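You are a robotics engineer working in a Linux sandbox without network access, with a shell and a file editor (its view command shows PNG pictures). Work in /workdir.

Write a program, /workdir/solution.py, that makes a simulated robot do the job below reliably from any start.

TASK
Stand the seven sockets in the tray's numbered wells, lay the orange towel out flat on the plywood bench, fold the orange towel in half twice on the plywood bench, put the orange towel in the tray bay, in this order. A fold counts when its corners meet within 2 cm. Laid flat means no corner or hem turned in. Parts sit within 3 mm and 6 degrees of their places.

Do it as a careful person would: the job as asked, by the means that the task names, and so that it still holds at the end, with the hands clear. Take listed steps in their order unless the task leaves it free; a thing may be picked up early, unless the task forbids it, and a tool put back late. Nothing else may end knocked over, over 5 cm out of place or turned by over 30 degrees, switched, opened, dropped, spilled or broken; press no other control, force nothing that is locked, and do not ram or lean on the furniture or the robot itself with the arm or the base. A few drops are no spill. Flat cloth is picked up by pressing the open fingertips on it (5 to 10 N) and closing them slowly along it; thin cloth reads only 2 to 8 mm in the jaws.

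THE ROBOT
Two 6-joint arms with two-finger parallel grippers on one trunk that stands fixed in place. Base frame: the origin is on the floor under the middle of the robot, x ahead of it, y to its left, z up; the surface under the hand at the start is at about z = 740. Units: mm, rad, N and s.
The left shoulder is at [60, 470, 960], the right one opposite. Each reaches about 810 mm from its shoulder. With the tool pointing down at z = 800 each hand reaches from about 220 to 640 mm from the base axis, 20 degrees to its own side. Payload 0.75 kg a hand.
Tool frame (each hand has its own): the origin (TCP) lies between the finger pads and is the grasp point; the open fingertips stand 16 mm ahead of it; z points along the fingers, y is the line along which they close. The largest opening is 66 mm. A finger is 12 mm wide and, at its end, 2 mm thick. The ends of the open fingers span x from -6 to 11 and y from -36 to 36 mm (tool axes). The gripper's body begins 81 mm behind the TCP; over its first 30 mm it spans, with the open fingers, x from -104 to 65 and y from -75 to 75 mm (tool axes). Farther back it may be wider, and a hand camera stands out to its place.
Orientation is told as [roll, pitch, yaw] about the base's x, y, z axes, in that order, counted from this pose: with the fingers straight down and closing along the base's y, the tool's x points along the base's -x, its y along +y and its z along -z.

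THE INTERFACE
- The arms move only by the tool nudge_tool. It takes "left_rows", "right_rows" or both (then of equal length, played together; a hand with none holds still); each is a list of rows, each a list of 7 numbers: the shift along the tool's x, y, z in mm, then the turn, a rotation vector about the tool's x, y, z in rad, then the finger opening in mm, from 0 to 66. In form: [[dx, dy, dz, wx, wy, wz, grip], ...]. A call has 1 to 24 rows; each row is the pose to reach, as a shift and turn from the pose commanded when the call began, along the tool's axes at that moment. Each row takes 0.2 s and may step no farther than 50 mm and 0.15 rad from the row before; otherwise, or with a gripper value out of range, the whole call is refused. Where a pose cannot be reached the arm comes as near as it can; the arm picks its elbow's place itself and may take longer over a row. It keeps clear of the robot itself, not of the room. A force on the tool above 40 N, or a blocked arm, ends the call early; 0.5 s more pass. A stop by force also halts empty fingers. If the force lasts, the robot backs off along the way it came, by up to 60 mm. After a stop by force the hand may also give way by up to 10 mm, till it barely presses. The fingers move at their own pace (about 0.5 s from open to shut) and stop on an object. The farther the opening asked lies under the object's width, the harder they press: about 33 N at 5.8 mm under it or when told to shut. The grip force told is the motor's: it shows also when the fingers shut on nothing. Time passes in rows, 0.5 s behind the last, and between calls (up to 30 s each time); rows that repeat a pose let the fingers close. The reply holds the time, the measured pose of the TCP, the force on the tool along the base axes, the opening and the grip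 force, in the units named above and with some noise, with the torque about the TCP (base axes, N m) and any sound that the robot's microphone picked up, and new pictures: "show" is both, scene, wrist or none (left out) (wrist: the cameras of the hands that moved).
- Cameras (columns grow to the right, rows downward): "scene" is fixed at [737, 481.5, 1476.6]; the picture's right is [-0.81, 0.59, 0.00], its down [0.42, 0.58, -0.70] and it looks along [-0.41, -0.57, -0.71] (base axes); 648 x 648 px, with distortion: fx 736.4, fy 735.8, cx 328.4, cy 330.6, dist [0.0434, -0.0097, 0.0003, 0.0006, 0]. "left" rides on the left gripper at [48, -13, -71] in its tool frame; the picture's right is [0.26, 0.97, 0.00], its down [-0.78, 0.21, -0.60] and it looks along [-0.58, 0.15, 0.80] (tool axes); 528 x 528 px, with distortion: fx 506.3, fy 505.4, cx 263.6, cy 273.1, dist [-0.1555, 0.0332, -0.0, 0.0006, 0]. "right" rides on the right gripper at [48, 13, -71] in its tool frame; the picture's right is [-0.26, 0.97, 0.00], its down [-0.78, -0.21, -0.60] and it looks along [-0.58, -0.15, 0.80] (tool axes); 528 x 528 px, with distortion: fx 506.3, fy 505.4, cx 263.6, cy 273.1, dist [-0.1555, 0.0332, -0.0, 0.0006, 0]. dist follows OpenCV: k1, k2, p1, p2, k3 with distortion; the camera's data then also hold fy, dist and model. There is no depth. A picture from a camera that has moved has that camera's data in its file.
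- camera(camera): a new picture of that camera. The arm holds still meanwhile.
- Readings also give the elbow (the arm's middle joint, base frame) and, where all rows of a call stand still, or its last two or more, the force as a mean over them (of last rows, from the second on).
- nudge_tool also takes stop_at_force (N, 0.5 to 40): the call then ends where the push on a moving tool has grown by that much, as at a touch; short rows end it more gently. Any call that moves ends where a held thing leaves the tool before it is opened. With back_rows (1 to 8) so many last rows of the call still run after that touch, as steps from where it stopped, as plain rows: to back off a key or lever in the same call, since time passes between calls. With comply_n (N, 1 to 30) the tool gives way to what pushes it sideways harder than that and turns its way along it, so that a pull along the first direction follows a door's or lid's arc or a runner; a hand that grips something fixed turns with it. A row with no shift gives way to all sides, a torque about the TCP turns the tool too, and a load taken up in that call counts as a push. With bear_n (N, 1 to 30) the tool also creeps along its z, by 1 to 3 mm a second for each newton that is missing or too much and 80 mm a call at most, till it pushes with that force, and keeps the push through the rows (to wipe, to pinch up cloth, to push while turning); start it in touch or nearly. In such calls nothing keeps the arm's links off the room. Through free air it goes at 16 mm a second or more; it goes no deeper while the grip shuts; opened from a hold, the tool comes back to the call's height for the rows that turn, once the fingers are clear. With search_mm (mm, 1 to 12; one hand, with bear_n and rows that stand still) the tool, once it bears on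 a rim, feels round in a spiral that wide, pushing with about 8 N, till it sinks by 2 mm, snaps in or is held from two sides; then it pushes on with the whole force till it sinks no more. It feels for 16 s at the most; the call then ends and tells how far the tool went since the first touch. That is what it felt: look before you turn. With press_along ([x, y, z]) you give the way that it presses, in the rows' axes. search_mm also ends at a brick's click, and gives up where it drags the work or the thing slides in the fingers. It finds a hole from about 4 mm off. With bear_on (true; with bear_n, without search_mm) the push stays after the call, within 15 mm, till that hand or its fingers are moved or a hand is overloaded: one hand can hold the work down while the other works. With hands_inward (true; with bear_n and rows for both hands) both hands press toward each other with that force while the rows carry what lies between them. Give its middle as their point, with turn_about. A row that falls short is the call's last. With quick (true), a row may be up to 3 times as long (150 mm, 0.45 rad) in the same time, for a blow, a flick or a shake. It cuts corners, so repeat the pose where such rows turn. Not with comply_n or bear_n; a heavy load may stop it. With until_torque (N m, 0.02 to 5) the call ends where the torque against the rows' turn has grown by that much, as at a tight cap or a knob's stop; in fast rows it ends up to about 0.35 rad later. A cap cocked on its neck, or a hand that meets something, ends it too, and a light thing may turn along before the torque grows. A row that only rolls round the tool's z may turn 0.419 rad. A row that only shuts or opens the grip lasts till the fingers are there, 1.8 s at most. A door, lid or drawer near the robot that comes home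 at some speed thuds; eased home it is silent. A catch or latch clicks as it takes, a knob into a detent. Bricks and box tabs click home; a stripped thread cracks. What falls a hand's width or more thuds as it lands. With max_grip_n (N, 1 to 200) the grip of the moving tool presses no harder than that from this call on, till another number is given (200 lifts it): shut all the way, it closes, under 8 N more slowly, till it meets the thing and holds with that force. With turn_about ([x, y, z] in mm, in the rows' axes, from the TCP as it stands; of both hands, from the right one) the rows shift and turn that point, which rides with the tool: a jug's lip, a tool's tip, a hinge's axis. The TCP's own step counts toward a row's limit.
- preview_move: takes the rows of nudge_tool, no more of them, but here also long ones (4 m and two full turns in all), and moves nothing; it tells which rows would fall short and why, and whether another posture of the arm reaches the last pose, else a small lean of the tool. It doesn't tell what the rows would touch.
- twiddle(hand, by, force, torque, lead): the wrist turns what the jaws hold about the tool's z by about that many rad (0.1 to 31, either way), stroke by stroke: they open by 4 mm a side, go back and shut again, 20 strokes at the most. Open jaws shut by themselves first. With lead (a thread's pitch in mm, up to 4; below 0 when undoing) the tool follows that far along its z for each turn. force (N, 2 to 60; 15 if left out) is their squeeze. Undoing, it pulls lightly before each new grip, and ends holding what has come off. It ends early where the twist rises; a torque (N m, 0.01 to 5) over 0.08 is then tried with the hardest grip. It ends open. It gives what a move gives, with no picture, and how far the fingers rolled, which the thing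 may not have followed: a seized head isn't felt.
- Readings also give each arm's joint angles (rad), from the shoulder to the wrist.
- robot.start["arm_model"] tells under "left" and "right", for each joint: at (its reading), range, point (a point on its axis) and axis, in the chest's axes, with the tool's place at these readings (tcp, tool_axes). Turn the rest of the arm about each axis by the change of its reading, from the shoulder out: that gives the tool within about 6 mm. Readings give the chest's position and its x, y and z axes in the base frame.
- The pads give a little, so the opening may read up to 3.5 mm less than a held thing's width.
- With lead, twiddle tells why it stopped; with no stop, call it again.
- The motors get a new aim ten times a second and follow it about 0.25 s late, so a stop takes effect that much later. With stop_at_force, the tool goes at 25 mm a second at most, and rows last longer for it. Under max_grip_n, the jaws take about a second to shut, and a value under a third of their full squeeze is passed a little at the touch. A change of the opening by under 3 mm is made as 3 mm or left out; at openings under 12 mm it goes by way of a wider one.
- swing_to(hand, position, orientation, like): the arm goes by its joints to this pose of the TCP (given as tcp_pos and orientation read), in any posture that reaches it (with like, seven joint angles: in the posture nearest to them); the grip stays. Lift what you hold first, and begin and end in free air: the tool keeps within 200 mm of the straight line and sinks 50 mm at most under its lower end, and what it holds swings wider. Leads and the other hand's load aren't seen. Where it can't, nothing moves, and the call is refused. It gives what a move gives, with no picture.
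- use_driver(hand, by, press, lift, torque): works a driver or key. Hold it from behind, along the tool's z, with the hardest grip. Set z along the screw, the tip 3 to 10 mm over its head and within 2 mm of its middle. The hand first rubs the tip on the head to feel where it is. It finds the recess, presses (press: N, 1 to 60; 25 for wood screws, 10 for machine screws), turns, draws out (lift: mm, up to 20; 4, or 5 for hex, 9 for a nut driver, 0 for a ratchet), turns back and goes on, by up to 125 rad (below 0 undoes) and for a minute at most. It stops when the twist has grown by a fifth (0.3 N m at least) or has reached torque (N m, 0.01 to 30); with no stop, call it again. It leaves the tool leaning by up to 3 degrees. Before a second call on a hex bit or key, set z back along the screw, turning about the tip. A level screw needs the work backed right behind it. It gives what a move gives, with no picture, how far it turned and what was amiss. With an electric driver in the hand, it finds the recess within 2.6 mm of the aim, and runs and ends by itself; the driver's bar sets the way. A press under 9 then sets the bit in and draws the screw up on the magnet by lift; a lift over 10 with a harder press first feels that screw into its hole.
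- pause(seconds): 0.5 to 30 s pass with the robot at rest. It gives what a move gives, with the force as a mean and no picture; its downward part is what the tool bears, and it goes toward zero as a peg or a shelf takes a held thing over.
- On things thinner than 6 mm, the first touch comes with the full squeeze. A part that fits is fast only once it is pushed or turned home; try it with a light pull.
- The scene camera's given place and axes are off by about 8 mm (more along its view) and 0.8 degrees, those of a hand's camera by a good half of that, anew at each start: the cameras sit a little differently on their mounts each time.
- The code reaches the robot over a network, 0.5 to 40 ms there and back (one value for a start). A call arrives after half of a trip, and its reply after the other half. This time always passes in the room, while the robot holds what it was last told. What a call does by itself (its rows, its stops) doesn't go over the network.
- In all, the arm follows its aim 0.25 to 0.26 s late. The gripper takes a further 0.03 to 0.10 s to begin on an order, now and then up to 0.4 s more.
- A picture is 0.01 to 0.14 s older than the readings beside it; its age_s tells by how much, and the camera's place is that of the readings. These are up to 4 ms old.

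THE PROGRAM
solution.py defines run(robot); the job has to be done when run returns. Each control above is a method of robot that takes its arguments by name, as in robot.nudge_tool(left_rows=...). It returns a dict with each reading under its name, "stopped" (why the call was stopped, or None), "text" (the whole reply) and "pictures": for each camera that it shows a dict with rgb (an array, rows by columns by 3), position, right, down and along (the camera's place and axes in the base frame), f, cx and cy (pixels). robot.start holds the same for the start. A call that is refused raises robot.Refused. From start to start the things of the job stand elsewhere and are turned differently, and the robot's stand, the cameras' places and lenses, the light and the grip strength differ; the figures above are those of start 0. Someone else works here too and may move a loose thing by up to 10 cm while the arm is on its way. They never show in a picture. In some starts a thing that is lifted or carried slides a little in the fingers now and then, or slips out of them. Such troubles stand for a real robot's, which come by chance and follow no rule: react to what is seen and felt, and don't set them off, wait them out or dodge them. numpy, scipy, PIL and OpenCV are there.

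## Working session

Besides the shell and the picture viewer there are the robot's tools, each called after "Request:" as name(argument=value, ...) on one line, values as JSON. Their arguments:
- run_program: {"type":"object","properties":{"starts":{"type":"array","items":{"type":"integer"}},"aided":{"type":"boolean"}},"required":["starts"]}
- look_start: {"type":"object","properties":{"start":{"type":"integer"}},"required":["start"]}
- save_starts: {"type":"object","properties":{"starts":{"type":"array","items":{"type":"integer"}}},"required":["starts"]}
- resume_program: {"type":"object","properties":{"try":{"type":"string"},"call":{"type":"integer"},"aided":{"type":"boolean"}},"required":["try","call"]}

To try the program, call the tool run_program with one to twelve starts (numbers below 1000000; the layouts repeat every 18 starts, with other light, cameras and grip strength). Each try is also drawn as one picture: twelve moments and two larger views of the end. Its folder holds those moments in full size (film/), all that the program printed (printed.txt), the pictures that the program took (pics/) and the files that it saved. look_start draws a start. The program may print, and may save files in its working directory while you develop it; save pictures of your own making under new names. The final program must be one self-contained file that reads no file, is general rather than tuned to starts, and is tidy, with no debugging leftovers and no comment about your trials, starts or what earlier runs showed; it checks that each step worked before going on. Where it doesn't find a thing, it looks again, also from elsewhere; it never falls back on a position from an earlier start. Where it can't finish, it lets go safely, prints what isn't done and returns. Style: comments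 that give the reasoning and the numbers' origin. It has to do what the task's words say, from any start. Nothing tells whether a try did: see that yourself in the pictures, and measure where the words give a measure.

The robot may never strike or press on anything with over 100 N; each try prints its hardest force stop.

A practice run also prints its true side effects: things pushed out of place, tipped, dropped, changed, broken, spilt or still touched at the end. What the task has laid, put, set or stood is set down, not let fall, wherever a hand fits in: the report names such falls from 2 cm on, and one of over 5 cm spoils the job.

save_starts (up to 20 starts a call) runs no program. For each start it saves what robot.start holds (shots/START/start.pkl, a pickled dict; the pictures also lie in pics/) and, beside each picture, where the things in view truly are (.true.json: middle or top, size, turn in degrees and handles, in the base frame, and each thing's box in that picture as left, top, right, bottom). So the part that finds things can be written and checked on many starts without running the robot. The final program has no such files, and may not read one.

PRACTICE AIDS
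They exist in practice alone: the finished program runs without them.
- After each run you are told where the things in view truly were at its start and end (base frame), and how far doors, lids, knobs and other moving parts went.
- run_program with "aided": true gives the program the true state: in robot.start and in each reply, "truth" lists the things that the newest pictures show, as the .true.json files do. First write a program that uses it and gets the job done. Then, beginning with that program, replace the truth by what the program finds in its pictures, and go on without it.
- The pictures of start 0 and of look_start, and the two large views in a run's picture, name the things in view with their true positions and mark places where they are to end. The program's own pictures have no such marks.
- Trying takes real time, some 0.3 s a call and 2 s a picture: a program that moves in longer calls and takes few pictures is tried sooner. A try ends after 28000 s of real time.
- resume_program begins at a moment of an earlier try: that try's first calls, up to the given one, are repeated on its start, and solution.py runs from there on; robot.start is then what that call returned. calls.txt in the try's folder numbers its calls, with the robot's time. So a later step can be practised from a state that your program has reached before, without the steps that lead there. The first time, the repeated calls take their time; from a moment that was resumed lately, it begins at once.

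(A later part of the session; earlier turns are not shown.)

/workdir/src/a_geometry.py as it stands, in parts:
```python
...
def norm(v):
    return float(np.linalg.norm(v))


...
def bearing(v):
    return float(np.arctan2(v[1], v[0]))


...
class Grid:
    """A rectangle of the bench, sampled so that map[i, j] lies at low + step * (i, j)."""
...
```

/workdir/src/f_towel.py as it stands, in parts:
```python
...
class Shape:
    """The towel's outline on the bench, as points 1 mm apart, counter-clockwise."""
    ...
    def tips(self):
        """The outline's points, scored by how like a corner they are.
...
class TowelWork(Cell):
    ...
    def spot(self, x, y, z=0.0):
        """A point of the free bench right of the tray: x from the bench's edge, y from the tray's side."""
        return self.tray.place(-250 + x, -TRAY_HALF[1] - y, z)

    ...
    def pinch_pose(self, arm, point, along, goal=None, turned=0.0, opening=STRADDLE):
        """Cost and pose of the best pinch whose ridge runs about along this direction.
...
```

```bash
cd /workdir && cat src/f_towel.py
```

```text
# ======================================================================================
# The towel
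# ======================================================================================

LONG, SHORT, THICK = 425.0, 300.0, 4.0      # the towel, measured in pictures
DIAGONAL = float(np.hypot(LONG, SHORT))
# Fingertips tend to slide over flat cloth. Set down on either side of a corner, this far from
# its point, they push its hems up instead.
INSET, STRADDLE = 23.0, 64.0


class Tip:
    """A point of the towel's outline that may be a corner."""

    def __init__(self, point, inward, score):
        self.point, self.inward, self.score = point, inward, score

    @property
    def hold(self):
        return self.point + INSET * self.inward


class Shape:
    """The towel's outline on the bench, as points 1 mm apart, counter-clockwise."""

    def __init__(self, grid, mask):
        contour = max(cv2.findContours(mask.astype(np.uint8), cv2.RETR_EXTERNAL, cv2.CHAIN_APPROX_NONE)[0], key=len)
        ring = ndimage.gaussian_filter1d(grid.place(contour[:, 0, ::-1]), 1.2, axis=0, mode="wrap")
        self.area = cv2.contourArea(ring.astype(np.float32), True)
        ring, self.area = ring[::int(np.sign(self.area)) or 1], abs(self.area)
        run = np.r_[0, np.cumsum(np.linalg.norm(np.diff(ring, axis=0), axis=1))]
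        steps = np.arange(run[-1])
        self.ring = np.c_[np.interp(steps, run, ring[:, 0]), np.interp(steps, run, ring[:, 1]), np.full(len(steps), BENCH)]
        self.middle = at(grid.place(np.argwhere(mask).mean(0)), BENCH)

    def straight(self, index, way):
        """The outline leaving a point: a point on it, its direction and how far it runs straight."""
        line = None
        for length in (20, 26, 34, 44, 58, 75, 100):
            points = self.ring[(index + way * np.arange(4, length)) % len(self.ring)]
            mean = points.mean(0)
            along = np.linalg.svd(points - mean, full_matrices=False)[2][0]
            if line and np.abs(np.cross(points - mean, along)[:, 2]).max() > 1.3:
                break
            line = mean, along * np.sign(along @ (points[-1] - points[0])), length
        return line

    def tips(self):
        """The outline's points, scored by how like a corner they are.

        Two hems meet sharply, square or (where the corner is creased) narrower, and run on
        straight; where folds make a point, it is blunt or its sides bend.
        """
        back, ahead = (np.roll(self.ring, k, 0) - self.ring for k in (16, -16))
        bend = np.arctan2(np.cross(ahead, back)[:, 2], (ahead * back).sum(1)) % (2 * np.pi)
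        found = []
        for index in np.flatnonzero((bend == ndimage.minimum_filter1d(bend, 25, mode="wrap")) & (bend < 2.3)):
            (p, a, run_a), (q, b, run_b) = self.straight(index, 1), self.straight(index, -1)
            angle = np.arccos(np.clip(a @ b, -1, 1))
            meet = p + a * np.cross(q - p, b)[2] / (np.cross(a, b)[2] + 1e-9)
            blunt = norm(meet - self.ring[index]) * np.tan(angle / 2)
            square = np.exp(-((angle - np.pi / 2) / (0.22 if angle > np.pi / 2 else 0.75)) ** 2)
            score = square * np.sqrt(min(run_a, 60) * min(run_b, 60)) / 60 / (1 + (blunt / 4) ** 2)
            found.append(Tip(self.ring[index], unit(a + b), max(score, 0.02)))
            found[-1].features = (angle, blunt, run_a, run_b)  #DBG
        return sorted(found, key=lambda tip: -tip.score)

    def box(self):
        """Corners of the smallest rectangle round it: near left, near right, far right, far left."""
        corners = cv2.boxPoints(cv2.minAreaRect(self.ring[:, :2].astype(np.float32)))
        corners = np.c_[corners, np.full(4, BENCH)]
        return corners[np.argsort([(bearing(c - corners.mean(0)) - np.pi / 2) % (2 * np.pi) for c in corners])]

    def gaps(self, points):
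        return np.array([np.linalg.norm(self.ring - point, axis=1).min() for point in points])


class TowelWork(Cell):
    """Spreads the towel, folds it and lays it in the bay."""

    def __init__(self, robot):
        super().__init__(robot)
        self.let_go_at = []     # where the hands last let go of the towel, and how sure that it was a corner

    def spot(self, x, y, z=0.0):
        """A point of the free bench right of the tray: x from the bench's edge, y from the tray's side."""
        return self.tray.place(-250 + x, -TRAY_HALF[1] - y, z)

    # ---- finding ----

    def scan(self, near=None):
        """Look down on the towel until its whole outline has been seen."""
        grid = Grid(self.spot(-90, 700), self.spot(560, -330), 1.0)
        points, cover = grid.points(BENCH + THICK), np.full(grid.shape, np.inf)
        searches = [self.spot(x, y) for x, y in ((170, 230), (330, 120), (330, 400), (100, 480), (200, -150))]
        target, mask, tried = searches.pop(0) if near is None else near, None, []
        for _ in range(8):
            arm = self.look_down(target, 450) or self.look_down(target, 330)
            tried.append(target)
            if arm:
                view = self.look(arm)
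                orange, seen = view.resample(points, view.orange(self.tray))
                cover = np.where(seen, np.minimum(cover, orange), cover)    # folds hide bench, never the reverse
            labels, count = ndimage.label(ndimage.binary_closing(np.isfinite(cover) & (cover > 0.4), iterations=2))
            sizes = np.bincount(labels.ravel())[1:]
            if not count or sizes.max() < 2000:
                if not searches:
                    break
                target = searches.pop(0)
                continue
            mask = ndimage.binary_fill_holes(labels == 1 + sizes.argmax())
            unseen = points[ndimage.binary_dilation(mask, iterations=3) & ~mask & np.isinf(cover)]
            if len(unseen) < 12:
                break
            # Aim a little beyond the unseen stretch that lies farthest from all aims so far.
            edge = unseen[np.min([np.linalg.norm(unseen - aim, axis=1) for aim in tried], 0).argmax()]
            target = unseen[np.linalg.norm(unseen - edge, axis=1) < 250].mean(0)
        if mask is None:
            raise Stuck("the towel is not to be seen")
        shape = Shape(grid, mask)
        dbg_scan(self, grid, mask, shape)  #DBG
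        return shape

    # ---- handling ----

    def pinch_pose(self, arm, point, along, goal=None, turned=0.0, opening=STRADDLE):
        """Cost and pose of the best pinch whose ridge runs about along this direction.

        The wrist must be left room to turn the cloth by an angle on its way to goal.
        """
        best, out = (np.inf, None), arm.outward(point)
        swing = 0.0 if goal is None else turned - wrap(arm.outward(goal) - out)
        sockets = [Socket(size, self.tray.well(size) - WELL_DEPTH * UP) for size in SIZES]
        for off in (0, -0.25, 0.25, -0.5, 0.5):
            towards = out + wrap(bearing(along) + off - out, np.pi)
            for yaw in (towards, towards + np.pi):
                spin = max(abs(wrap(yaw - out)), abs(wrap(yaw - out) + swing))
                pose = arm.holding_pose(at(point, BENCH + THICK), yaw, towards, most=0.7) if spin < 2.75 else None
                if pose and self.clearance(pose, opening, sockets) > 6:
                    cost = 2 * abs(off) + 0.2 * spin + norm(lean_and_yaw(pose[1])[0])
                    best = min(best, (cost, pose), key=lambda option: option[0])
        return best

    def pinch(self, arm, pose, opening=STRADDLE, force=7.0):
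        """Press the fingertips on the cloth and close them slowly. True if cloth is in the jaws."""
        self.travel(arm, (pose[0] + 45 * UP, pose[1]), grip=opening)
        miss = self.creep(arm, (pose[0] + 6 * UP, pose[1]), -UP, (20, 8, 0))
        free = arm.force[2]
        for _ in range(2):
            for step in (10, 4, 4, 4, 4):       # the arm yields about 1 mm to a newton
                self.shift(arm, -step * UP, step=5)
                if arm.force[2] - free > force - 1.5:
                    break
            pressed = arm.force[2] - free  #DBG
            if not self.play({arm: [arm.goal] * 14}, {arm: np.r_[np.linspace(arm.gap - 4, 0, 12), 0, 0]}):
                break
            arm.grip = arm.gap
        self.set_grip(arm, 0, rows=2) if arm.grip else None
        dbg("pinch", arm.name, "miss", miss, "tip", arm.tip, "lean", norm(lean_and_yaw(pose[1])[0]), "force", pressed, arm.force[2] - free, "GAP", arm.gap)  #DBG
        return arm.gap > 1.0

    def sweep(self, routes, speed=150.0, **options):
        """Lead the fingertips through lists of (point, yaw), the arms in step, at this many mm/s."""
        routes = {arm: [(arm.goal[0] + TIP * arm.goal[1][:, 2], lean_and_yaw(arm.goal[1])[1])] + list(route)
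                  for arm, route in routes.items()}
        paths = {arm: [] for arm in routes}
        for leg in range(len(next(iter(routes.values()))) - 1):
            count = max(int(np.ceil(norm(route[leg + 1][0] - route[leg][0]) / (0.2 * speed) + 1e-6)) for route in routes.values())
            for arm, route in routes.items():
                (a, _), (b, _) = route[leg:leg + 2]
                yaw_a, yaw_b = (arm.outward(p) + wrap(yaw - arm.outward(p)) for p, yaw in route[leg:leg + 2])
                for k in np.arange(1, count + 1) / count:
                    paths[arm].append(self.carrying_pose(arm, a + k * (b - a), yaw_a + k * (yaw_b - yaw_a)))
        return self.play({arm: path + path[-1:] for arm, path in paths.items()}, **options)

    @staticmethod
    def carrying_pose(arm, tip, yaw):
        """The most upright pose for the fingertips at a point, or as near to it as they come."""
        for short in range(0, 400, 5):
            pose = arm.holding_pose(tip - short * heading(arm.outward(tip)), yaw, arm.outward(tip), most=1.7, slack=10)
            if pose:
                return pose
        raise Stuck(f"the {arm.name} hand does not reach {tip.round()}")

    def release(self, *arms, opening=30.0):
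        self.play({arm: [arm.goal] * 4 for arm in arms}, {arm: np.linspace(8, opening, 4) for arm in arms})
        self.play({arm: arm.glide(arm.goal, (arm.goal[0] + 70 * UP, arm.goal[1]), 20) for arm in arms})

    def give_up_hold(self):
        """After a miss or a slip: lower what still hangs in a hand onto the free bench, and let go."""
        for arm in self.arms:
            if arm.grip == 0 and arm.gap > 1.0 and arm.tip[2] > BENCH + 40:
                self.park(self.other(arm)) if self.other(arm).gap <= 1.0 else None
                yaw = lean_and_yaw(arm.goal[1])[1]
                self.sweep({arm: [(at(self.spot(110, 200), arm.tip[2]), yaw), (self.spot(60, 110, 40), yaw)]})
        self.release(*[arm for arm in self.arms if arm.grip < OPEN])

    def trail(self, tip):
        """Hang the towel from a tip and lay it out in a line that ends where the left hand reaches.

        What hangs lowest, and so trails last, is always a corner.
        """
        arm, start, end = self.right, self.spot(320, 410), self.spot(60, 15)
        turned = wrap(bearing(start - end) - bearing(tip.inward))
        pose = self.pinch_pose(arm, tip.hold, tip.inward, end, turned)[1]
        self.park(self.left)
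        if pose is None or not self.pinch(arm, pose):
            return self.give_up_hold()
        yaw = lean_and_yaw(pose[1])[1]
        route = [(at(tip.hold, BENCH + 160), yaw), ((tip.hold + start) / 2 + 400 * UP, yaw + turned / 2), (start + 540 * UP, yaw + turned / 2)]
        route += [(start + k * (end - start) + z * UP, yaw + turned * (1 + k) / 2) for k, z in ((0, 490), (0.25, 400), (0.7, 170), (1, 10))]
        if self.sweep({arm: route}):
            return self.give_up_hold()
        self.let_go_at = [(arm.tip, tip.score)]
        self.release(arm)

    def shake_out(self, tips, poses, yaws):
        """Lift the towel by two tips, draw it taut between them and lay it down towards the robot."""
        left, right = self.arms
        for arm in self.arms:
            if not self.pinch(arm, poses[arm]):
                return self.give_up_hold()
        span = norm(left.tip - right.tip)
        up = {arm: (at(arm.tip, BENCH + 110), lean_and_yaw(arm.goal[1])[1]) for arm in self.arms}

        def both(x, z, width):
            return {left: (self.spot(x, 35, z), yaws[left]), right: (self.spot(x, 35 + width, z), yaws[right])}

        def run(*stages, **options):
            return self.sweep({arm: [stage[arm] for stage in stages] for arm in self.arms}, **options)
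        if run(up, both(200, 350, span - 10)):
            return self.give_up_hold()
        self.wait(0.5)
        self.sweep({right: [both(200, 350, DIAGONAL - 2 * INSET + 25)[right]]}, stop_at_force=8)
        span = norm(left.tip - right.tip)
        dbg("taut", span, [arm.force for arm in self.arms]); dbg_snap(self, "taut")  #DBG
        span -= 12
        if min(left.gap, right.gap) <= 1.0 or run(both(330, 350, span), both(330, 280, span), both(250, 160, span), both(35, 10, span)):
            return self.give_up_hold()
        self.let_go_at = [(arm.tip, tip.score) for arm, tip in zip(self.arms, tips)]
        self.release(left, right)

    # ---- spreading ----

    @staticmethod
    def flaws(shape):
        """How far the towel falls short of its full rectangle, at its worst place."""
        box = shape.box()
        sides = np.linalg.norm(box - np.roll(box, -1, 0), axis=1)
        rim = np.vstack([np.linspace(a, b, 12) for a, b in zip(box, np.roll(box, -1, 0))])
        return max(LONG - sides.max(), SHORT - sides.min(), shape.gaps(rim).max())

    def best_pair(self, tips):
        """The two tips that promise most, with each hand's pinch and its yaw for laying down."""
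        options = []
        for a in tips:
            for b in tips:
                span = norm(a.point - b.point)
                if span > 240 and (a.point - b.point)[1] > 0.3 * span:
                    # A long hem is the aim. Other pairs uncover corners, the farther apart the better.
                    worth = np.interp(span, (240, SHORT + 10, LONG - 40, LONG + 12, LONG + 25), (0.1, 0.25, 1, 1, 0.7))
                    options.append((worth * (0.05 + a.score) * (0.05 + b.score), a, b))
        for worth, a, b in sorted(options, key=lambda option: -option[0]):
            line, poses, yaws = bearing(b.point - a.point), {}, {}
            for arm, tip, inward in ((self.left, a, line), (self.right, b, line + np.pi)):
                # With the line between the hands along the bench's edge, the cloth leaves each hand half forward.
                turned = wrap(-np.pi / 2 - line) + wrap(inward + arm.side * np.pi / 4 - bearing(tip.inward))
                poses[arm] = self.pinch_pose(arm, tip.hold, tip.inward, self.spot(35, 230 - 195 * arm.side), turned)[1]
                yaws[arm] = poses[arm] and lean_and_yaw(poses[arm][1])[1] + turned
            if all(poses.values()):
                return worth, (a, b), poses, yaws
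        return 0.0, None, None, None

    def spread(self):
        """Handle the towel until it lies flat; returns its shape."""
        for _ in range(8):
            shape = self.scan()
            dbg("flaws", self.flaws(shape))  #DBG
            if self.flaws(shape) < 12:
                return shape
            tips = shape.tips()
            for point, score in self.let_go_at:     # a corner stays creased from the pinch
                for tip in sorted(tips, key=lambda tip: norm(tip.point - point))[:1]:
                    tip.score = max(tip.score, 0.9 * score) if norm(tip.hold - point) < 30 else tip.score
            self.let_go_at = []
            worth, *pair = self.best_pair(tips)
            dbg("PAIR", worth, pair[0] and [t.point for t in pair[0]])  #DBG
            if worth > 0.03:
                self.shake_out(*pair)
            else:
                self.trail(max(tips, key=lambda tip: (0.15 + tip.score) * norm(tip.point - shape.middle) ** 2
                               * (self.pinch_pose(self.right, tip.hold, tip.inward)[1] is not None)))
        raise Stuck("the towel does not lie flat")
```

```bash
cd /workdir && cat src/d_cell.py && cat dev/harness.py dev/tw.py dev/t4.py dev/t5.py dev/mk.sh dev/lg.sh dev/sc.py dev/v1.py dev/lib.py
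```

```text
# The robot's own stand reaches over the bench's near edge up to here (seen in pictures).
STAND_FRONT, STAND_TOP = 185.0, 835.0


class Cell(Hands):
    """The calibrated robot at its bench."""

    def __init__(self, robot):
        super().__init__(robot)
        self.tray = None

    def park(self, *arms):
        """Swing hands up and out to their own side, clear of the work and the cameras."""
        paths = {}
        for arm in arms:
            pos, axes = arm.goal
            rest = (at(arm.shoulder + [270, -70 * arm.side, 0], BENCH + 290), tool_axes(-0.3 * arm.side, 0.25))
            if norm(pos - rest[0]) > 30:
                high = (at(pos, max(pos[2], BENCH + 150)), axes)
                paths[arm] = (arm.glide(arm.goal, high) if pos[2] < BENCH + 145 else []) + arm.glide(high, rest)
        if paths:
            self.play(paths, {arm: OPEN for arm in paths})

    def viewpoint(self, arm, target, distance, axes):
        """The pose with these axes from which the camera sees the target clear of the fingers."""
        sight = unit(axes @ arm.mount_axes.T @ [0, -0.12, 1])
        pos = target - distance * sight - axes @ arm.camera_pos
        # 110 mm over the bench clears all that stands on it, a heap of cloth included.
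        clear = pos[2] > BENCH + 110 + TIP and pos[0] > 210
        return (pos, axes) if clear and arm.reaches(pos, axes) else None

    def overhead(self, arm, target, distance, yaws=None):
        """The reachable pose that looks most steeply down on the target, or None."""
        out, best = arm.outward(target), (np.inf, None)
        now = wrap(lean_and_yaw(arm.goal[1])[1] - out)
        spins = np.arange(-2.7, 2.71, 0.3) if yaws is None else wrap(np.asarray(yaws) - out)
        for spin in spins:
            leans = [(0, 0)] + [(a, b) for a in (0.2, 0.4, 0.55, 0.7) for b in np.arange(12) * np.pi / 6]
            for lean, towards in leans:
                axes = tool_axes(out + spin, lean, out + towards)
                steep = -unit(axes @ arm.mount_axes.T @ [0, -0.12, 1])[2]
                cost = np.arccos(min(steep, 1.0)) + 0.06 * abs(spin - now)
                if cost < best[0]:
                    pose = self.viewpoint(arm, target, distance, axes)
                    best = (cost, pose) if pose else best
        return best[1]

    def travel(self, arm, pose, **options):
        """Go to a pose by a way that passes over all that stands on the bench."""
        (pos, axes), high = arm.goal, BENCH + 115
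        corners = [(at(pos, high), axes)] * bool(pos[2] < high) + [(at(pose[0], high), pose[1])] * bool(pose[0][2] < high)
        return self.move(arm, *corners, pose, pose, **options)

    def look_down(self, target, distance):
        """Bring the nearer hand's camera over a point. Returns that arm, or None."""
        for arm in sorted(self.arms, key=lambda arm: norm(arm.shoulder - target)):
            pose = self.overhead(arm, target, distance)
            if pose:
                self.park(self.other(arm))
                self.travel(arm, pose, grip=OPEN)
                return arm
        return None

    def clearance(self, pose, opening, sockets, cloth=()):
        """How far the hand in this pose keeps from bench, tray, robot's stand, sockets and cloth."""
        body = [(x, y, z) for x in (-104, -20, 65) for y in (-75, -38, 0, 38, 75) for z in (-81, -111)] + [(75, 0, -55)]
        points = pose[0] + np.vstack([*finger_points(opening), body]) @ pose[1].T
        local = self.tray.local(points)
        # Heights are held better than places, so they count threefold.
        wall = (local[:, 0] > 110) | ((np.abs(local[:, 1]) > TRAY_HALF[1] - TRAY_WALL - 4) & (local[:, 0] > TRAY_ROW_END - 4))
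        top = np.where(wall, TRAY_WALL_TOP, np.where(local[:, 0] < TRAY_ROW_END + 4, TRAY_ROW_TOP - 3, TRAY_FLOOR))
        gaps = [np.maximum(self.tray.distance(points), 3 * (local[:, 2] - top)), 3 * local[:, 2],
                np.maximum(points[:, 0] - STAND_FRONT, points[:, 2] - STAND_TOP)]
        gaps += [socket.distance(points) for socket in sockets]
        if len(cloth):      # cloth gives way, so it only has to stay out from between the fingers
            cloth = (np.array(cloth) - pose[0]) @ pose[1]
            gaps.append(4 + 0.4 * np.maximum(np.maximum(np.abs(cloth[:, 0]) - 8, np.abs(cloth[:, 1]) - opening / 2), 0))
        return min(gap.min() for gap in gaps)

    def find_tray(self):
        """Find the tray in the scene picture, and correct that camera's place by it."""
        view = self.picture("scene")
        score, tray, _ = match_row(view, np.array([420.0, 100, 0]), 350, np.radians(np.arange(-30, 31, 2.0)))[0]
        dbg("tray", score, tray.pos, tray.yaw)  #DBG
        if score < 0.15:
            raise Stuck("the tray is not to be seen")
        return tray, view

    def tour(self, arm, tray, opening):
        """Pictures of the tray from postures in which each wrist joint shows its offset."""
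        views = []
        for spin, lean, towards in ((0, 0, 0), (0.7, 0.45, -2.0), (1.4, 0.3, 0), (2.4, 0.55, 0), (0.3, 0.3, 0.5),
                                    (-0.7, 0.45, 2.0), (-1.4, 0.35, -0.5), (-2.3, 0.55, 0.2), (0, 0.3, np.pi)):
            poses = (self.viewpoint(arm, target, distance, tool_axes(out + spin * arm.side, lean, out + towards * arm.side))
                     for along in (0, 50, 100) for distance in (270, 330, 400)
                     for target in [tray.place(-70, along * arm.side, 20)] for out in [arm.outward(target)])
            pose = next((pose for pose in poses if pose), None)
            if pose:
                self.travel(arm, pose, grip=opening)
                views.append(self.picture(arm.name))
        self.park(arm)
        return views

    def calibrate(self):
        """Look at the tray from several postures of each arm and solve for the arms' errors."""
        self.park(*self.arms)
        tray, scene = self.find_tray()
        pictures = []
        for arm in self.arms:
            for opening in (OPEN, 40.0):    # wide open, a finger may lie outside the picture
                views = self.tour(arm, tray, opening)
                if fit_fingertips(arm, views, opening):
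                    break
            else:
                raise Stuck(f"the {arm.name} camera does not show its fingers")
            pictures += [(arm, arm.hide_fingers(view, opening)) for view in views]
        fits = [snap_to_tray(arm.calibrated(view), tray) for arm, view in pictures]
        for _ in range(3):
            sightings = [(arm, view, *fit[:2]) for (arm, view), fit in zip(pictures, fits) if fit[2] > 80]
            tray, misses = solve_calibration(self.arms, tray, sightings)
            fits = [fit_to_tray(arm.calibrated(view), tray, (6, 4, 3, 2), [0.01] * 3 + [3.0] * 3) for arm, view in pictures]
        self.tray = tray
        dbg("calibrated", self.tray.pos, self.tray.yaw, misses, [s[0].name[0] for s in sightings])  #DBG
        for arm in self.arms: dbg(arm.name, np.degrees(arm.errors[:6]), arm.errors[6:12], np.degrees(arm.errors[12:]))  #DBG
        _, seen, _ = match_row(scene, self.tray.well(17), 60, self.tray.yaw + np.radians(np.arange(-3, 3.1, 0.5)))[0]
        scene = scene.moved(np.r_[0, 0, self.tray.yaw - seen.yaw, self.tray.well(17) - seen.well(17)], seen.well(17))
        scene, _, agree = fit_to_tray(scene, self.tray, (5, 3, 2), [0.01] * 3 + [8.0] * 3)
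        self.scene_place = (scene.pos, scene.axes)


# ---- development only ----
import pickle, time, os, traceback, sys
np.set_printoptions(precision=1, suppress=True, linewidth=220)
LOG = open('log.txt', 'w'); PICS = []; DEV = {'calls': 0, 'tag': '', 'truth': {}, 't': 0, 'n': {}}
def dbg(*a):
    print(f"[{DEV['calls']} {DEV['t']:.0f}s]", *[f'{x:.2f}' if isinstance(x, float) else x for x in a], file=LOG, flush=True)
def dbg_move(hands, plans, reply, options):
    for arm in plans:
        p, R = arm.pose; g, G = arm.goal
        dbg('   mv', arm.name[0], 'tip', arm.tip, 'goal-p', g - p, 'rot', np.degrees(turn_vector(G @ R.T)), 'F', arm.force, 'gap', arm.gap,
            reply['stopped'] or '', [l for l in reply['text'].split('\n') if not l.startswith(('left_', 'right_', 'chest', 't:')) and 'joints allow' not in l] or '')
def dbg_img(name, img):
    DEV['k'] = DEV.get('k', 0) + 1
    cv2.imwrite(f"dbg_{DEV['calls']:03d}_{name}.jpg", img[..., ::-1] if img.ndim == 3 else img)
class Spy:
    def __init__(s, robot): s.r = robot; s.start = robot.start; s.Refused = robot.Refused; s.note(robot.start)
    def note(s, res):
        DEV['t'] = res.get('t', DEV['t'])
        for t in res.get('truth', None) or []: DEV['truth'][t['name']] = t
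    def __getattr__(s, name):
        def call(**kw):
            res = getattr(s.r, name)(**kw); DEV['calls'] += 1; s.note(res); return res
        return call
def spy_pictures():
    def wrap_(fn, kind):
        def inner(self, *a):
            v = fn(self, *a); DEV['tag'] = sys._getframe(1).f_code.co_name
            cam = a[0].name if a else 'scene'
            PICS.append(dict(call=DEV['calls'], cam=cam, tag=DEV['tag'], png=cv2.imencode('.png', v.rgb, [cv2.IMWRITE_PNG_COMPRESSION, 1])[1], pos=v.pos, axes=v.axes, focal=v.focal, centre=v.centre, dist=v.dist,
                             free=np.packbits(v.free), truth=dict(DEV['truth']), poses={m.name: (*m.pose, m.gap) for m in self.arms}, tray=self.tray and (*self.tray.pos[:2], self.tray.yaw)))
            return v
        return inner
    Hands.look = wrap_(Hands.look, 'hand'); Hands.look_scene = wrap_(Hands.look_scene, 'scene')
spy_pictures()
def freeze(o):
    if isinstance(o, (Arm, Tray)): return {'__cls__': type(o).__name__, **o.__dict__}
    return o
def thaw(o):
    if isinstance(o, dict) and '__cls__' in o:
        x = object.__new__(globals()[o['__cls__']]); x.__dict__.update({k: v for k, v in o.items() if k != '__cls__'}); return x
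    return o
def checkpoint(cell, name):
    st = {k: freeze(v) for k, v in cell.__dict__.items() if k not in ('robot', 'arms') and isinstance(freeze(v), (dict, tuple, list, set, float, int, np.ndarray, type(None))) and k not in ('loose',)}
    try: pickle.dump((DEV['calls'], st, DEV['truth']), open(f'ck_{name}.pkl', 'wb'))
    except Exception as e: dbg('checkpoint failed', e)
    dbg('CHECKPOINT', name, DEV['calls'])
def restore(robot, cls):
    import glob
    best = None
    for f in sorted(glob.glob('/workdir/runs/*/ck_*.pkl'), key=os.path.getmtime):
        n, st, tr = pickle.load(open(f, 'rb'))
        if 'left_tcp_pos' in robot.start and all(np.abs(st[h]['read'][0] - robot.start[h + '_tcp_pos']).max() < 0.25 for h in ('left', 'right')): best = (f, n, st, tr)
    f, n, st, tr = best
    cell = object.__new__(cls); cell.__dict__.update({k: thaw(v) for k, v in st.items()}); cell.robot = robot; cell.arms = (cell.left, cell.right)
    DEV['calls'] = n; DEV['truth'] = {**tr, **DEV['truth']}; dbg('restored', f)
    return cell
def true_of(cell, name):
    t = DEV['truth'][name]; return t
def shift_of(cell): return at(cell.tray.pos - DEV['truth']['call-out tray']['centre'], 0)
WORDS = dict(zip(SIZES, 'eleven thirteen fifteen seventeen nineteen twenty-two twenty-four'.split()))
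def run(robot):
    t0 = time.time()
    try: experiment(Spy(robot))
    except Exception: print(traceback.format_exc()[-1200:]); dbg(traceback.format_exc())
    finally:
        pickle.dump(PICS, open('views.pkl', 'wb')); dbg('real time', time.time() - t0)
def mine(cell, p):
    """truth frame -> my frame"""
    T = DEV['truth']['call-out tray']['centre']; return cell.tray.place(p[0] - T[0], p[1] - T[1], p[2] - BENCH)
def sock(size): return DEV['truth'][WORDS[size] + ' millimetre socket']
def towel(c):
    t = DEV['truth']['orange towel']; return np.array([mine(c, p) for p in t['own_corners']]), t
def snap(c, note='', *arms):
    c.look_scene()
    for a in arms: c.look(a)
    P, t = towel(c); dbg('TOWEL', note, P.round().tolist(), 'open', t.get('lies_open'), 'top', t.get('top_z'), 'sides', np.linalg.norm(P - np.roll(P, -1, 0), axis=1), [a.gap for a in c.arms]); return P
def over(c, arm, target, h=420):
    pose = c.overhead(arm, target, h)
    if pose: c.travel(arm, pose, grip=OPEN); return c.look(arm)
def yaw_of(arm): return lean_and_yaw(arm.goal[1])[1]
SCANS = []
def dbg_snap(c, note):
    if DEV['truth']: snap(c, note)
def dbg_scan(c, grid, mask, shape):
    P = None
    if 'orange towel' in DEV['truth']:
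        P, t = towel(c); dbg('SCAN area', round(shape.area / LONG / SHORT, 3), 'open', t.get('lies_open'), 'top', t.get('top_z'), P.round().tolist(), np.linalg.norm(P - np.roll(P, -1, 0), axis=1))
    else: dbg('SCAN area', round(shape.area / LONG / SHORT, 3))
    for tip in shape.tips()[:6]:
        d = np.linalg.norm((P - tip.point)[:, :2], axis=1) if P is not None else np.zeros(1)
        dbg('      tip', tip.point[:2], float(tip.score), np.array(tip.features) * [57.3, 1, 1, 1], f'c{d.argmin()} {d.min():.0f}')
    SCANS.append(dict(call=DEV['calls'], low=grid.low, mask=np.packbits(mask), shape=mask.shape, truth=P)); pickle.dump(SCANS, open('scans.pkl', 'wb'))
def experiment(robot):
    c = restore(robot, TowelWork); L, R = c.arms; c.let_go_at = []
    s = c.spread(); dbg('box', s.box())
    c.park(L, R); checkpoint(c, 'flat')
def experiment(robot):
    c = restore(robot, TowelWork); L, R = c.arms
    c.release(L); c.park(L)
    trials = [(28, 40, 7, 0), (40, 40, 7, 0), (40, 60, 7, 0), (28, 66, 7, 0), (50, 50, 7, 0), (28, 26, 7, 0), (25, 40, 7, 1), (40, 50, 7, 1), (40, 40, 4, 0), (28, 40, 12, 0), (20, 56, 7, 0), (28, 40, 7, 0)]
    for inset, opening, force, along in trials:
        P = snap(c, ''); D = P[1]; u = unit(at(unit(P[0] - D) + unit(P[2] - D), 0))
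        tips = c.scan(D + 60 * u).tips(); t = min(tips, key=lambda t: norm(t.point - D)); u = t.inward; D = t.point
        dbg('TRIAL', inset, opening, force, along, D, u, t.score)
        pose = c.pinch_pose(R, D + inset * u, np.cross(UP, u) if along else u)[1]
        c.pinch(R, pose, opening, force); c.look(R); y = yaw_of(R); p = R.tip
        s = c.sweep({R: [(at(p + 40 * u, 850), y), (at(p + 110 * u, 930), y)]}); c.look(R); dbg('RESULT', s, R.gap)
        if not s: c.sweep({R: [(at(p + 50 * u, 820), y), (at(p, 750), y)]})
        c.release(R); c.travel(R, (at(R.goal[0], 950), R.goal[1]), grip=OPEN)
#!/bin/bash
cd /workdir; cat src/[a-y]_*.py dev/harness.py dev/tw.py dev/$1.py > solution.py; python3 dev/names.py solution.py; date
#!/bin/bash
# short log: lg.sh RUN [from-call]
f=$(ls -d /workdir/runs/$1*|head -1)/log.txt
awk -v n=${2:-0} '{c=substr($1,2)+0; if (c>=n || $1 !~ /^\[/) print}' $f | grep -v "   tip\|   sink" | grep -v "   mv" | sed 's/\.0\([],]\)/\1/g; s/array//g; s/  */ /g' | cut -c1-${3:-190}
awk -v n=${2:-0} '{c=substr($1,2)+0; if (c>=n) print}' $f | grep "reach\|stopped" | sed 's/goal-p.*gap/gap/; s/; the commanded.*//' | cut -c1-150
# sheet of scans: mosaic + outline + tips + true corners
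from lib import *
run=sys.argv[1]; vs=views(run); sc=pickle.load(open(glob.glob(f'/workdir/runs/{run}*/scans.pkl')[0],'rb'))
lo,hi=(int(x) for x in sys.argv[2].split('-')) if len(sys.argv)>2 else (0,9999)
ims=[]; prev=0
for s in sc:
    mine_=[v for v in vs if v.tag=='scan' and prev<v.call<=s['call']]; prev=s['call']
    if not lo<=s['call']<=hi: continue
    g=Grid(s['low'],s['low']+np.array(s['shape'])-1.001,1.0); g.shape=s['shape']; im=np.zeros(s['shape']+(3,),np.uint8)
    for v in mine_[::-1]:
        a,seen=v.resample(g.points(744)); im[seen]=a[seen]
    m=np.unpackbits(s['mask'])[:np.prod(s['shape'])].reshape(s['shape']).astype(bool); sh=Shape(g,m)
    def px(p): i=g.index(p); return int(i[1]),int(i[0])
    for p in sh.ring[::3]: cv2.circle(im,px(p),1,(0,255,255),-1)
    if s['truth'] is not None:
        for p in s['truth']: cv2.circle(im,px(p),9,(0,0,255),2)
    for t in sh.tips()[:5]: cv2.line(im,px(t.point),px(t.point-(8+50*t.score)*t.inward),(0,255,0),3)
    ims.append(label(cv2.resize(show(im[40:560,130:790]),None,fx=.6,fy=.6,interpolation=cv2.INTER_AREA),f"{s['call']} n{len(mine_)}"))
tile(ims,4,'/tmp/o.png')
from lib import *
vs=views(sys.argv[1])
tags=sys.argv[2].split(',') if len(sys.argv)>2 else ['']
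sel=[v for v in vs if any(v.tag.startswith(t) or str(v.call)==t or ('-' in t and int(t.split('-')[0])<=v.call<=int(t.split('-')[1])) for t in tags)]
n=int(sys.argv[3]) if len(sys.argv)>3 else 4
w=int(sys.argv[4]) if len(sys.argv)>4 else 1584//n
ims=[label(cv2.resize(v.rgb,(w,w),interpolation=cv2.INTER_AREA),f'{v.call} {v.cam} {v.tag}') for v in sel]
while len(ims)%n: ims.append(ims[0]*0)
cv2.imwrite('/tmp/o.png',np.vstack([np.hstack(ims[i:i+n]) for i in range(0,len(ims),n)])[...,::-1])
import glob, sys, pickle, json, time
import numpy as np
np.set_printoptions(precision=2, suppress=True, linewidth=200)
def dbg(*a): 
    if VERB[0]: print(*a)
VERB=[True]
def dbg_move(*a): pass
def dbg_pic(*a,**k): pass
def dbg_img(*a,**k): pass
dbg_scan=dbg_snap=dbg_img
for f in sorted(glob.glob('/workdir/src/[a-y]_*.py')): exec(compile(open(f).read(), f, 'exec'))
from vis import tile, start, truth, loadpic
def views(run):
    out=[]
    for d in pickle.load(open(glob.glob(f'/workdir/runs/{run}*/views.pkl')[0],'rb')):
        v=object.__new__(View); v.__dict__.update(d); v.rgb=cv2.imdecode(d['png'],1); n=v.rgb.shape[0]; v.edge_maps={}
        v.free=np.unpackbits(d['free'])[:n*n].reshape(n,n).astype(bool)
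        v.tray=d['tray'] and Tray(*d['tray']); out.append(v)
    return out
def show(m): return np.ascontiguousarray(m[::-1,::-1])
def label(im,t): 
    im=im.copy(); cv2.putText(im,str(t),(4,16),0,.55,(0,0,0),3); cv2.putText(im,str(t),(4,16),0,.55,(255,255,0),1); return im
WORDS = dict(zip(SIZES, 'eleven thirteen fifteen seventeen nineteen twenty-two twenty-four'.split()))

def mine(v,p):
    T=v.truth['call-out tray']['centre']; return v.tray.place(p[0]-T[0],p[1]-T[1],p[2]-BENCH)
def sock(v,z): return v.truth[WORDS[z]+' millimetre socket']
def dots(im,v,P,col=(0,255,0),r=12,k=1,off=(0,0)):
    for p in v.project(P):
        if abs(p).max()<2000: cv2.circle(im,(int(((p[0]-off[0]+.5)*k-.5)*16),int(((p[1]-off[1]+.5)*k-.5)*16)),r,col,-1,cv2.LINE_AA,4)
def crop_socket(v,s,text='',n=300):
    P=s.outline(v.pos)[0]+s.top; px=v.project(P); c=(px.max(0)+px.min(0))/2; w=int(max(np.ptp(px,axis=0).max()*1.25,40)); o=(c-w/2).astype(int)
    im=cv2.getRectSubPix(v.rgb,(w,w),(o[0]+(w-1)/2,o[1]+(w-1)/2)); im=cv2.resize((255*(im/255.)**.7).astype(np.uint8),(n,n),interpolation=cv2.INTER_CUBIC)
    dots(im,v,P,k=n/w,off=o,r=16); return label(im,text)
```

```bash
cd /workdir && dev/lg.sh 016 246 170 | head -150; ls runs/016_start7 runs/016_start7/film
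```

```text
[246 359s] restored /workdir/runs/011_start7/ck_sockets.pkl
[250 366s] SCAN area 0.25 open 0.27 top 803.00 [[545, -319, 743], [582, -208, 743], [345, -310, 743], [519, -436, 743]] [117. 258. 215.6 119.6]
[250 366s] flaws 194.39
[250 366s] PAIR 0.00 None
[261 385s] pinch right miss [0.4 1. 0.7] tip [ 365.8 -296.3 739.1] lean 0.00 force 26.00 -1.10 GAP 2.70
[274 418s] SCAN area 0.46 open 0.48 top 770.00 [[626, -525, 750], [482, -452, 743], [298, -132, 756], [514, -305, 748]] [161.6 369. 276.2 247.3]
[274 418s] flaws 121.05
[274 418s] PAIR 0.00 None
[284 442s] pinch right miss [-0.1 0. -0.1] tip [ 313.2 -153.1 738.9] lean 0.00 force 24.90 25.40 GAP 2.70
[295 465s] SCAN area 0.47 open 0.51 top 779.00 [[573, -557, 750], [468, -400, 743], [305, -121, 763], [491, -311, 743]] [189.6 322.9 265.9 259.7]
[295 465s] flaws 122.59
[295 465s] PAIR 0.00 None
[302 487s] pinch right miss [-1.3 -1.5 -0.6] tip [ 308.1 -147.4 743.6] lean 0.00 force 9.70 8.60 GAP 6.50
[311 512s] SCAN area 0.46 open 0.47 top 771.00 [[582, -537, 750], [441, -404, 743], [301, -113, 767], [412, -306, 743]] [194.7 322.9 223.1 287.5]
[311 512s] flaws 133.02
[311 512s] PAIR 0.26 [([ 295.2, -103.5, 740. ]), ([ 580.9, -536.7, 740. ])]
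[318 534s] pinch left miss [-0.4 -2. 2.2] tip [ 311.6 -125.4 740.7] lean 0.28 force 5.70 3.30 GAP 4.10
[327 552s] pinch right miss [-1.2 -0.5 -0.9] tip [ 571.4 -519. 738. ] lean 0.00 force 9.80 10.70 GAP 3.70
[330 559s] taut 495.69 [([ 2.4, -4.4, -0.1]), ([-3.3, 2.9, -3.5])]
[331 559s] TOWEL taut [[446, -662, 1104], [455, -500, 868], [439, -135, 1072], [463, -302, 871]] open 0.21 top 1104.00 sides [286.4 418.5 262.4 429.1] [3.7, 2.4]
[341 580s] SCAN area 0.57 open 0.60 top 762.00 [[286, -653, 753], [522, -483, 745], [272, -127, 753], [511, -282, 743]] [291.5 434.8 284.5 434.4]
[341 580s] flaws 135.15
[341 580s] PAIR 0.00 None
[354 602s] pinch right miss [-0.4 0. -0.1] tip [ 295.2 -629.5 737.9] lean 0.00 force 11.70 0.00 GAP 2.70
[365 624s] SCAN area 0.25 open 0.29 top 790.00 [[300, -140, 747], [417, -377, 766], [607, -399, 743], [555, -457, 743]] [264.1 192.6 77.2 406.7]
[365 624s] flaws 156.64
[365 624s] PAIR 0.00 None
[377 650s] pinch right miss [-0.3 -0.2 -0.7] tip [ 319.9 -156.7 739.2] lean 0.00 force 22.80 -0.30 GAP 4.40
[386 670s] SCAN area 0.51 open 0.53 top 769.00 [[309, -117, 755], [399, -307, 743], [658, -507, 755], [478, -506, 761]] [209.7 328.2 180.1 423.7]
[386 670s] flaws 121.89
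[386 670s] PAIR 0.00 None
[393 688s] pinch right miss [0. 1. 0.2] tip [ 317.9 -139.7 739.1] lean 0.00 force 8.70 9.50 GAP 4.80
[402 708s] SCAN area 0.51 open 0.52 top 774.00 [[322, -112, 747], [416, -294, 743], [643, -511, 759], [469, -484, 743]] [204. 315.2 176.8 399.5]
[402 708s] flaws 111.00
[402 708s] PAIR 0.00 None
[409 725s] pinch right miss [0.3 0.5 0.7] tip [ 322.7 -137.6 739.1] lean 0.00 force 10.90 12.00 GAP 3.70
[414 741s] Traceback (most recent call last):
 File "solution.py", line 1584, in run
 try: experiment(Spy(robot))
 ~~~~~~~~~~^^^^^^^^^^^^
 File "solution.py", line 1616, in experiment
 s = c.spread(); dbg('box', s.box())
 File "solution.py", line 1521, in spread
 raise Stuck("the towel does not lie flat")
<run_path>.Stuck: the towel does not lie flat

[414 741s] real time 612.08
[258 379s]    mv r tip [ 364.5 -297.5  738.9] gap 59.50 stopped in row 2 (right hand): the force on the tool passed its limit at 40 N (the readings ar
[260 383s]    mv r tip [ 364.6 -293.9  739.1] gap 17.00 stopped in row 8 (right hand): the force on the tool passed its limit at 40 N (the readings ar
[282 437s]    mv r tip [ 314.  -152.6  739.2] gap 23.10 stopped in row 8 (right hand): the held thing left the tool
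[349 594s]    mv r tip [ 296.2 -630.6  737.9] gap 34.30 stopped in row 6 (right hand): the force on the tool passed its limit at 40 N (the readings ar
[350 596s]    mv r tip [ 296.4 -630.7  737.8] gap 34.30 stopped in row 3 (right hand): the force on the tool passed its limit at 40 N (the readings ar
[353 600s]    mv r tip [ 295.4 -630.2  738.1] gap 25.20 stopped in row 3 (right hand): the held thing left the tool
[374 642s]    mv r tip [ 319.8 -157.   739.1] gap 29.20 stopped in row 7 (right hand): the force on the tool passed its limit at 40 N (the readings ar
[376 645s]    mv r tip [ 319.7 -157.   739.2] gap 24.80 stopped in row 3 (right hand): the force on the tool passed its limit at 40 N (the readings ar
runs/016_start7:
calls.txt
film
film.png
log.txt
pics
printed.txt
scans.pkl
solution.py
views.pkl

runs/016_start7/film:
00_356s.png
01_376s.png
02_418s.png
03_442s.png
04_470s.png
05_497s.png
06_559s.png
07_589s.png
08_621s.png
09_656s.png
10_730s.png
11_741s.png
```

```bash
cd /workdir/dev && cat > bp.py <<'EOF'
from lib import *
run=sys.argv[1]
n,st,tr=pickle.load(open('/workdir/runs/011_start7/ck_sockets.pkl','rb'))
def thaw(o):
    if isinstance(o, dict) and '__cls__' in o:
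        x = object.__new__(globals()[o['__cls__']]); x.__dict__.update({k: v for k, v in o.items() if k != '__cls__'}); return x
    return o
c=object.__new__(TowelWork); c.__dict__.update({k:thaw(v) for k,v in st.items()}); c.arms=(c.left,c.right)
sc=pickle.load(open(glob.glob(f'/workdir/runs/{run}*/scans.pkl')[0],'rb'))
for s in sc:
    g=Grid(s['low'],s['low']+np.array(s['shape'])-1.001,1.0); g.shape=s['shape']
    m=np.unpackbits(s['mask'])[:np.prod(s['shape'])].reshape(s['shape']).astype(bool); sh=Shape(g,m)
    print('scan',s['call'])
    for t in sh.tips()[:7]:
        d=np.linalg.norm((s['truth']-t.point)[:,:2],axis=1)
        print('  ',t.point[:2].round(),round(t.score,2),'inw',round(np.degrees(bearing(t.inward))),'c%d %d'%(d.argmin(),d.min()),'L',round(c.pinch_pose(c.left,t.hold,t.inward)[0],2),'R',round(c.pinch_pose(c.right,t.hold,t.inward)[0],2))
print(c.tray.pos, c.spot(0,0))
EOF
python3 bp.py 016; python3 sc.py 016
```

```text
scan 250
   [ 345. -310.] 0.54 inw 34 c2 0 L inf R 0.01
   [ 535. -187.] 0.37 inw -74 c1 51 L inf R 0.27
   [ 519. -436.] 0.25 inw 102 c3 0 L inf R 0.3
   [ 518. -195.] 0.2 inw -122 c1 65 L inf R 0.1
   [ 555. -384.] 0.16 inw 118 c3 62 L inf R 0.26
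   [ 597. -302.] 0.13 inw 164 c0 54 L inf R 0.12
   [ 355. -273.] 0.13 inw -55 c2 37 L inf R 0.3
scan 274
   [ 625. -525.] 0.73 inw 120 c0 0 L inf R 0.2
   [ 299. -136.] 0.21 inw -52 c2 3 L inf R 0.36
   [ 340. -155.] 0.12 inw -30 c2 47 L inf R 0.81
scan 295
   [ 573. -556.] 0.82 inw 101 c0 1 L inf R 0.25
   [ 303. -124.] 0.13 inw -51 c2 3 L inf R 0.27
   [ 360. -226.] 0.11 inw -53 c2 117 L inf R 0.31
   [ 351. -156.] 0.1 inw -42 c2 57 L inf R 0.3
   [ 516. -219.] 0.02 inw -133 c3 95 L inf R 0.07
   [ 323. -134.] 0.02 inw -146 c2 21 L inf R 0.07
scan 311
   [ 581. -537.] 0.79 inw 119 c0 1 L inf R 0.19
   [ 377. -187.] 0.34 inw -46 c2 105 L inf R 0.3
   [ 295. -104.] 0.07 inw -74 c2 11 L 0.3 R 0.18
   [ 444. -201.] 0.02 inw -123 c3 109 L inf R 0.08
scan 341
   [ 520. -483.] 0.91 inw 169 c1 2 L inf R 0.03
   [ 509. -281.] 0.72 inw -165 c3 2 L inf R 0.03
   [ 305. -160.] 0.26 inw -59 c2 46 L inf R 0.25
   [ 271. -130.] 0.2 inw -57 c2 2 L inf R 0.94
   [ 285. -652.] 0.15 inw 57 c0 1 L inf R 0.32
   [ 294. -148.] 0.02 inw -168 c2 29 L inf R 0.16
scan 365
   [ 605. -398.] 0.55 inw 122 c2 2 L inf R 0.24
   [ 554. -456.] 0.31 inw 139 c3 1 L inf R 0.16
   [ 417. -373.] 0.29 inw 53 c1 3 L inf R 0.12
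   [ 550. -431.] 0.18 inw -105 c3 26 L inf R 0.25
   [ 303. -141.] 0.08 inw -39 c0 2 L inf R 0.31
   [ 390. -273.] 0.08 inw -39 c1 107 L inf R 0.23
   [ 536. -308.] 0.03 inw -39 c2 115 L inf R 0.19
scan 386
   [ 478. -508.] 0.54 inw 75 c3 2 L inf R 0.27
   [ 658. -506.] 0.3 inw 127 c2 1 L inf R 0.2
   [ 306. -122.] 0.21 inw -58 c0 5 L inf R 0.24
   [ 292. -295.] 0.02 inw 15 c1 106 L inf R 0.07
scan 402
   [ 469. -483.] 0.52 inw 73 c3 1 L inf R 0.25
   [ 646. -515.] 0.47 inw 100 c2 4 L inf R 0.27
   [ 314. -116.] 0.06 inw -68 c0 9 L inf R 0.21
   [ 298. -278.] 0.02 inw 16 c1 119 L inf R 0.07
[503.66  21.07 740.  ] [ 253.27 -123.27  740.  ]
```

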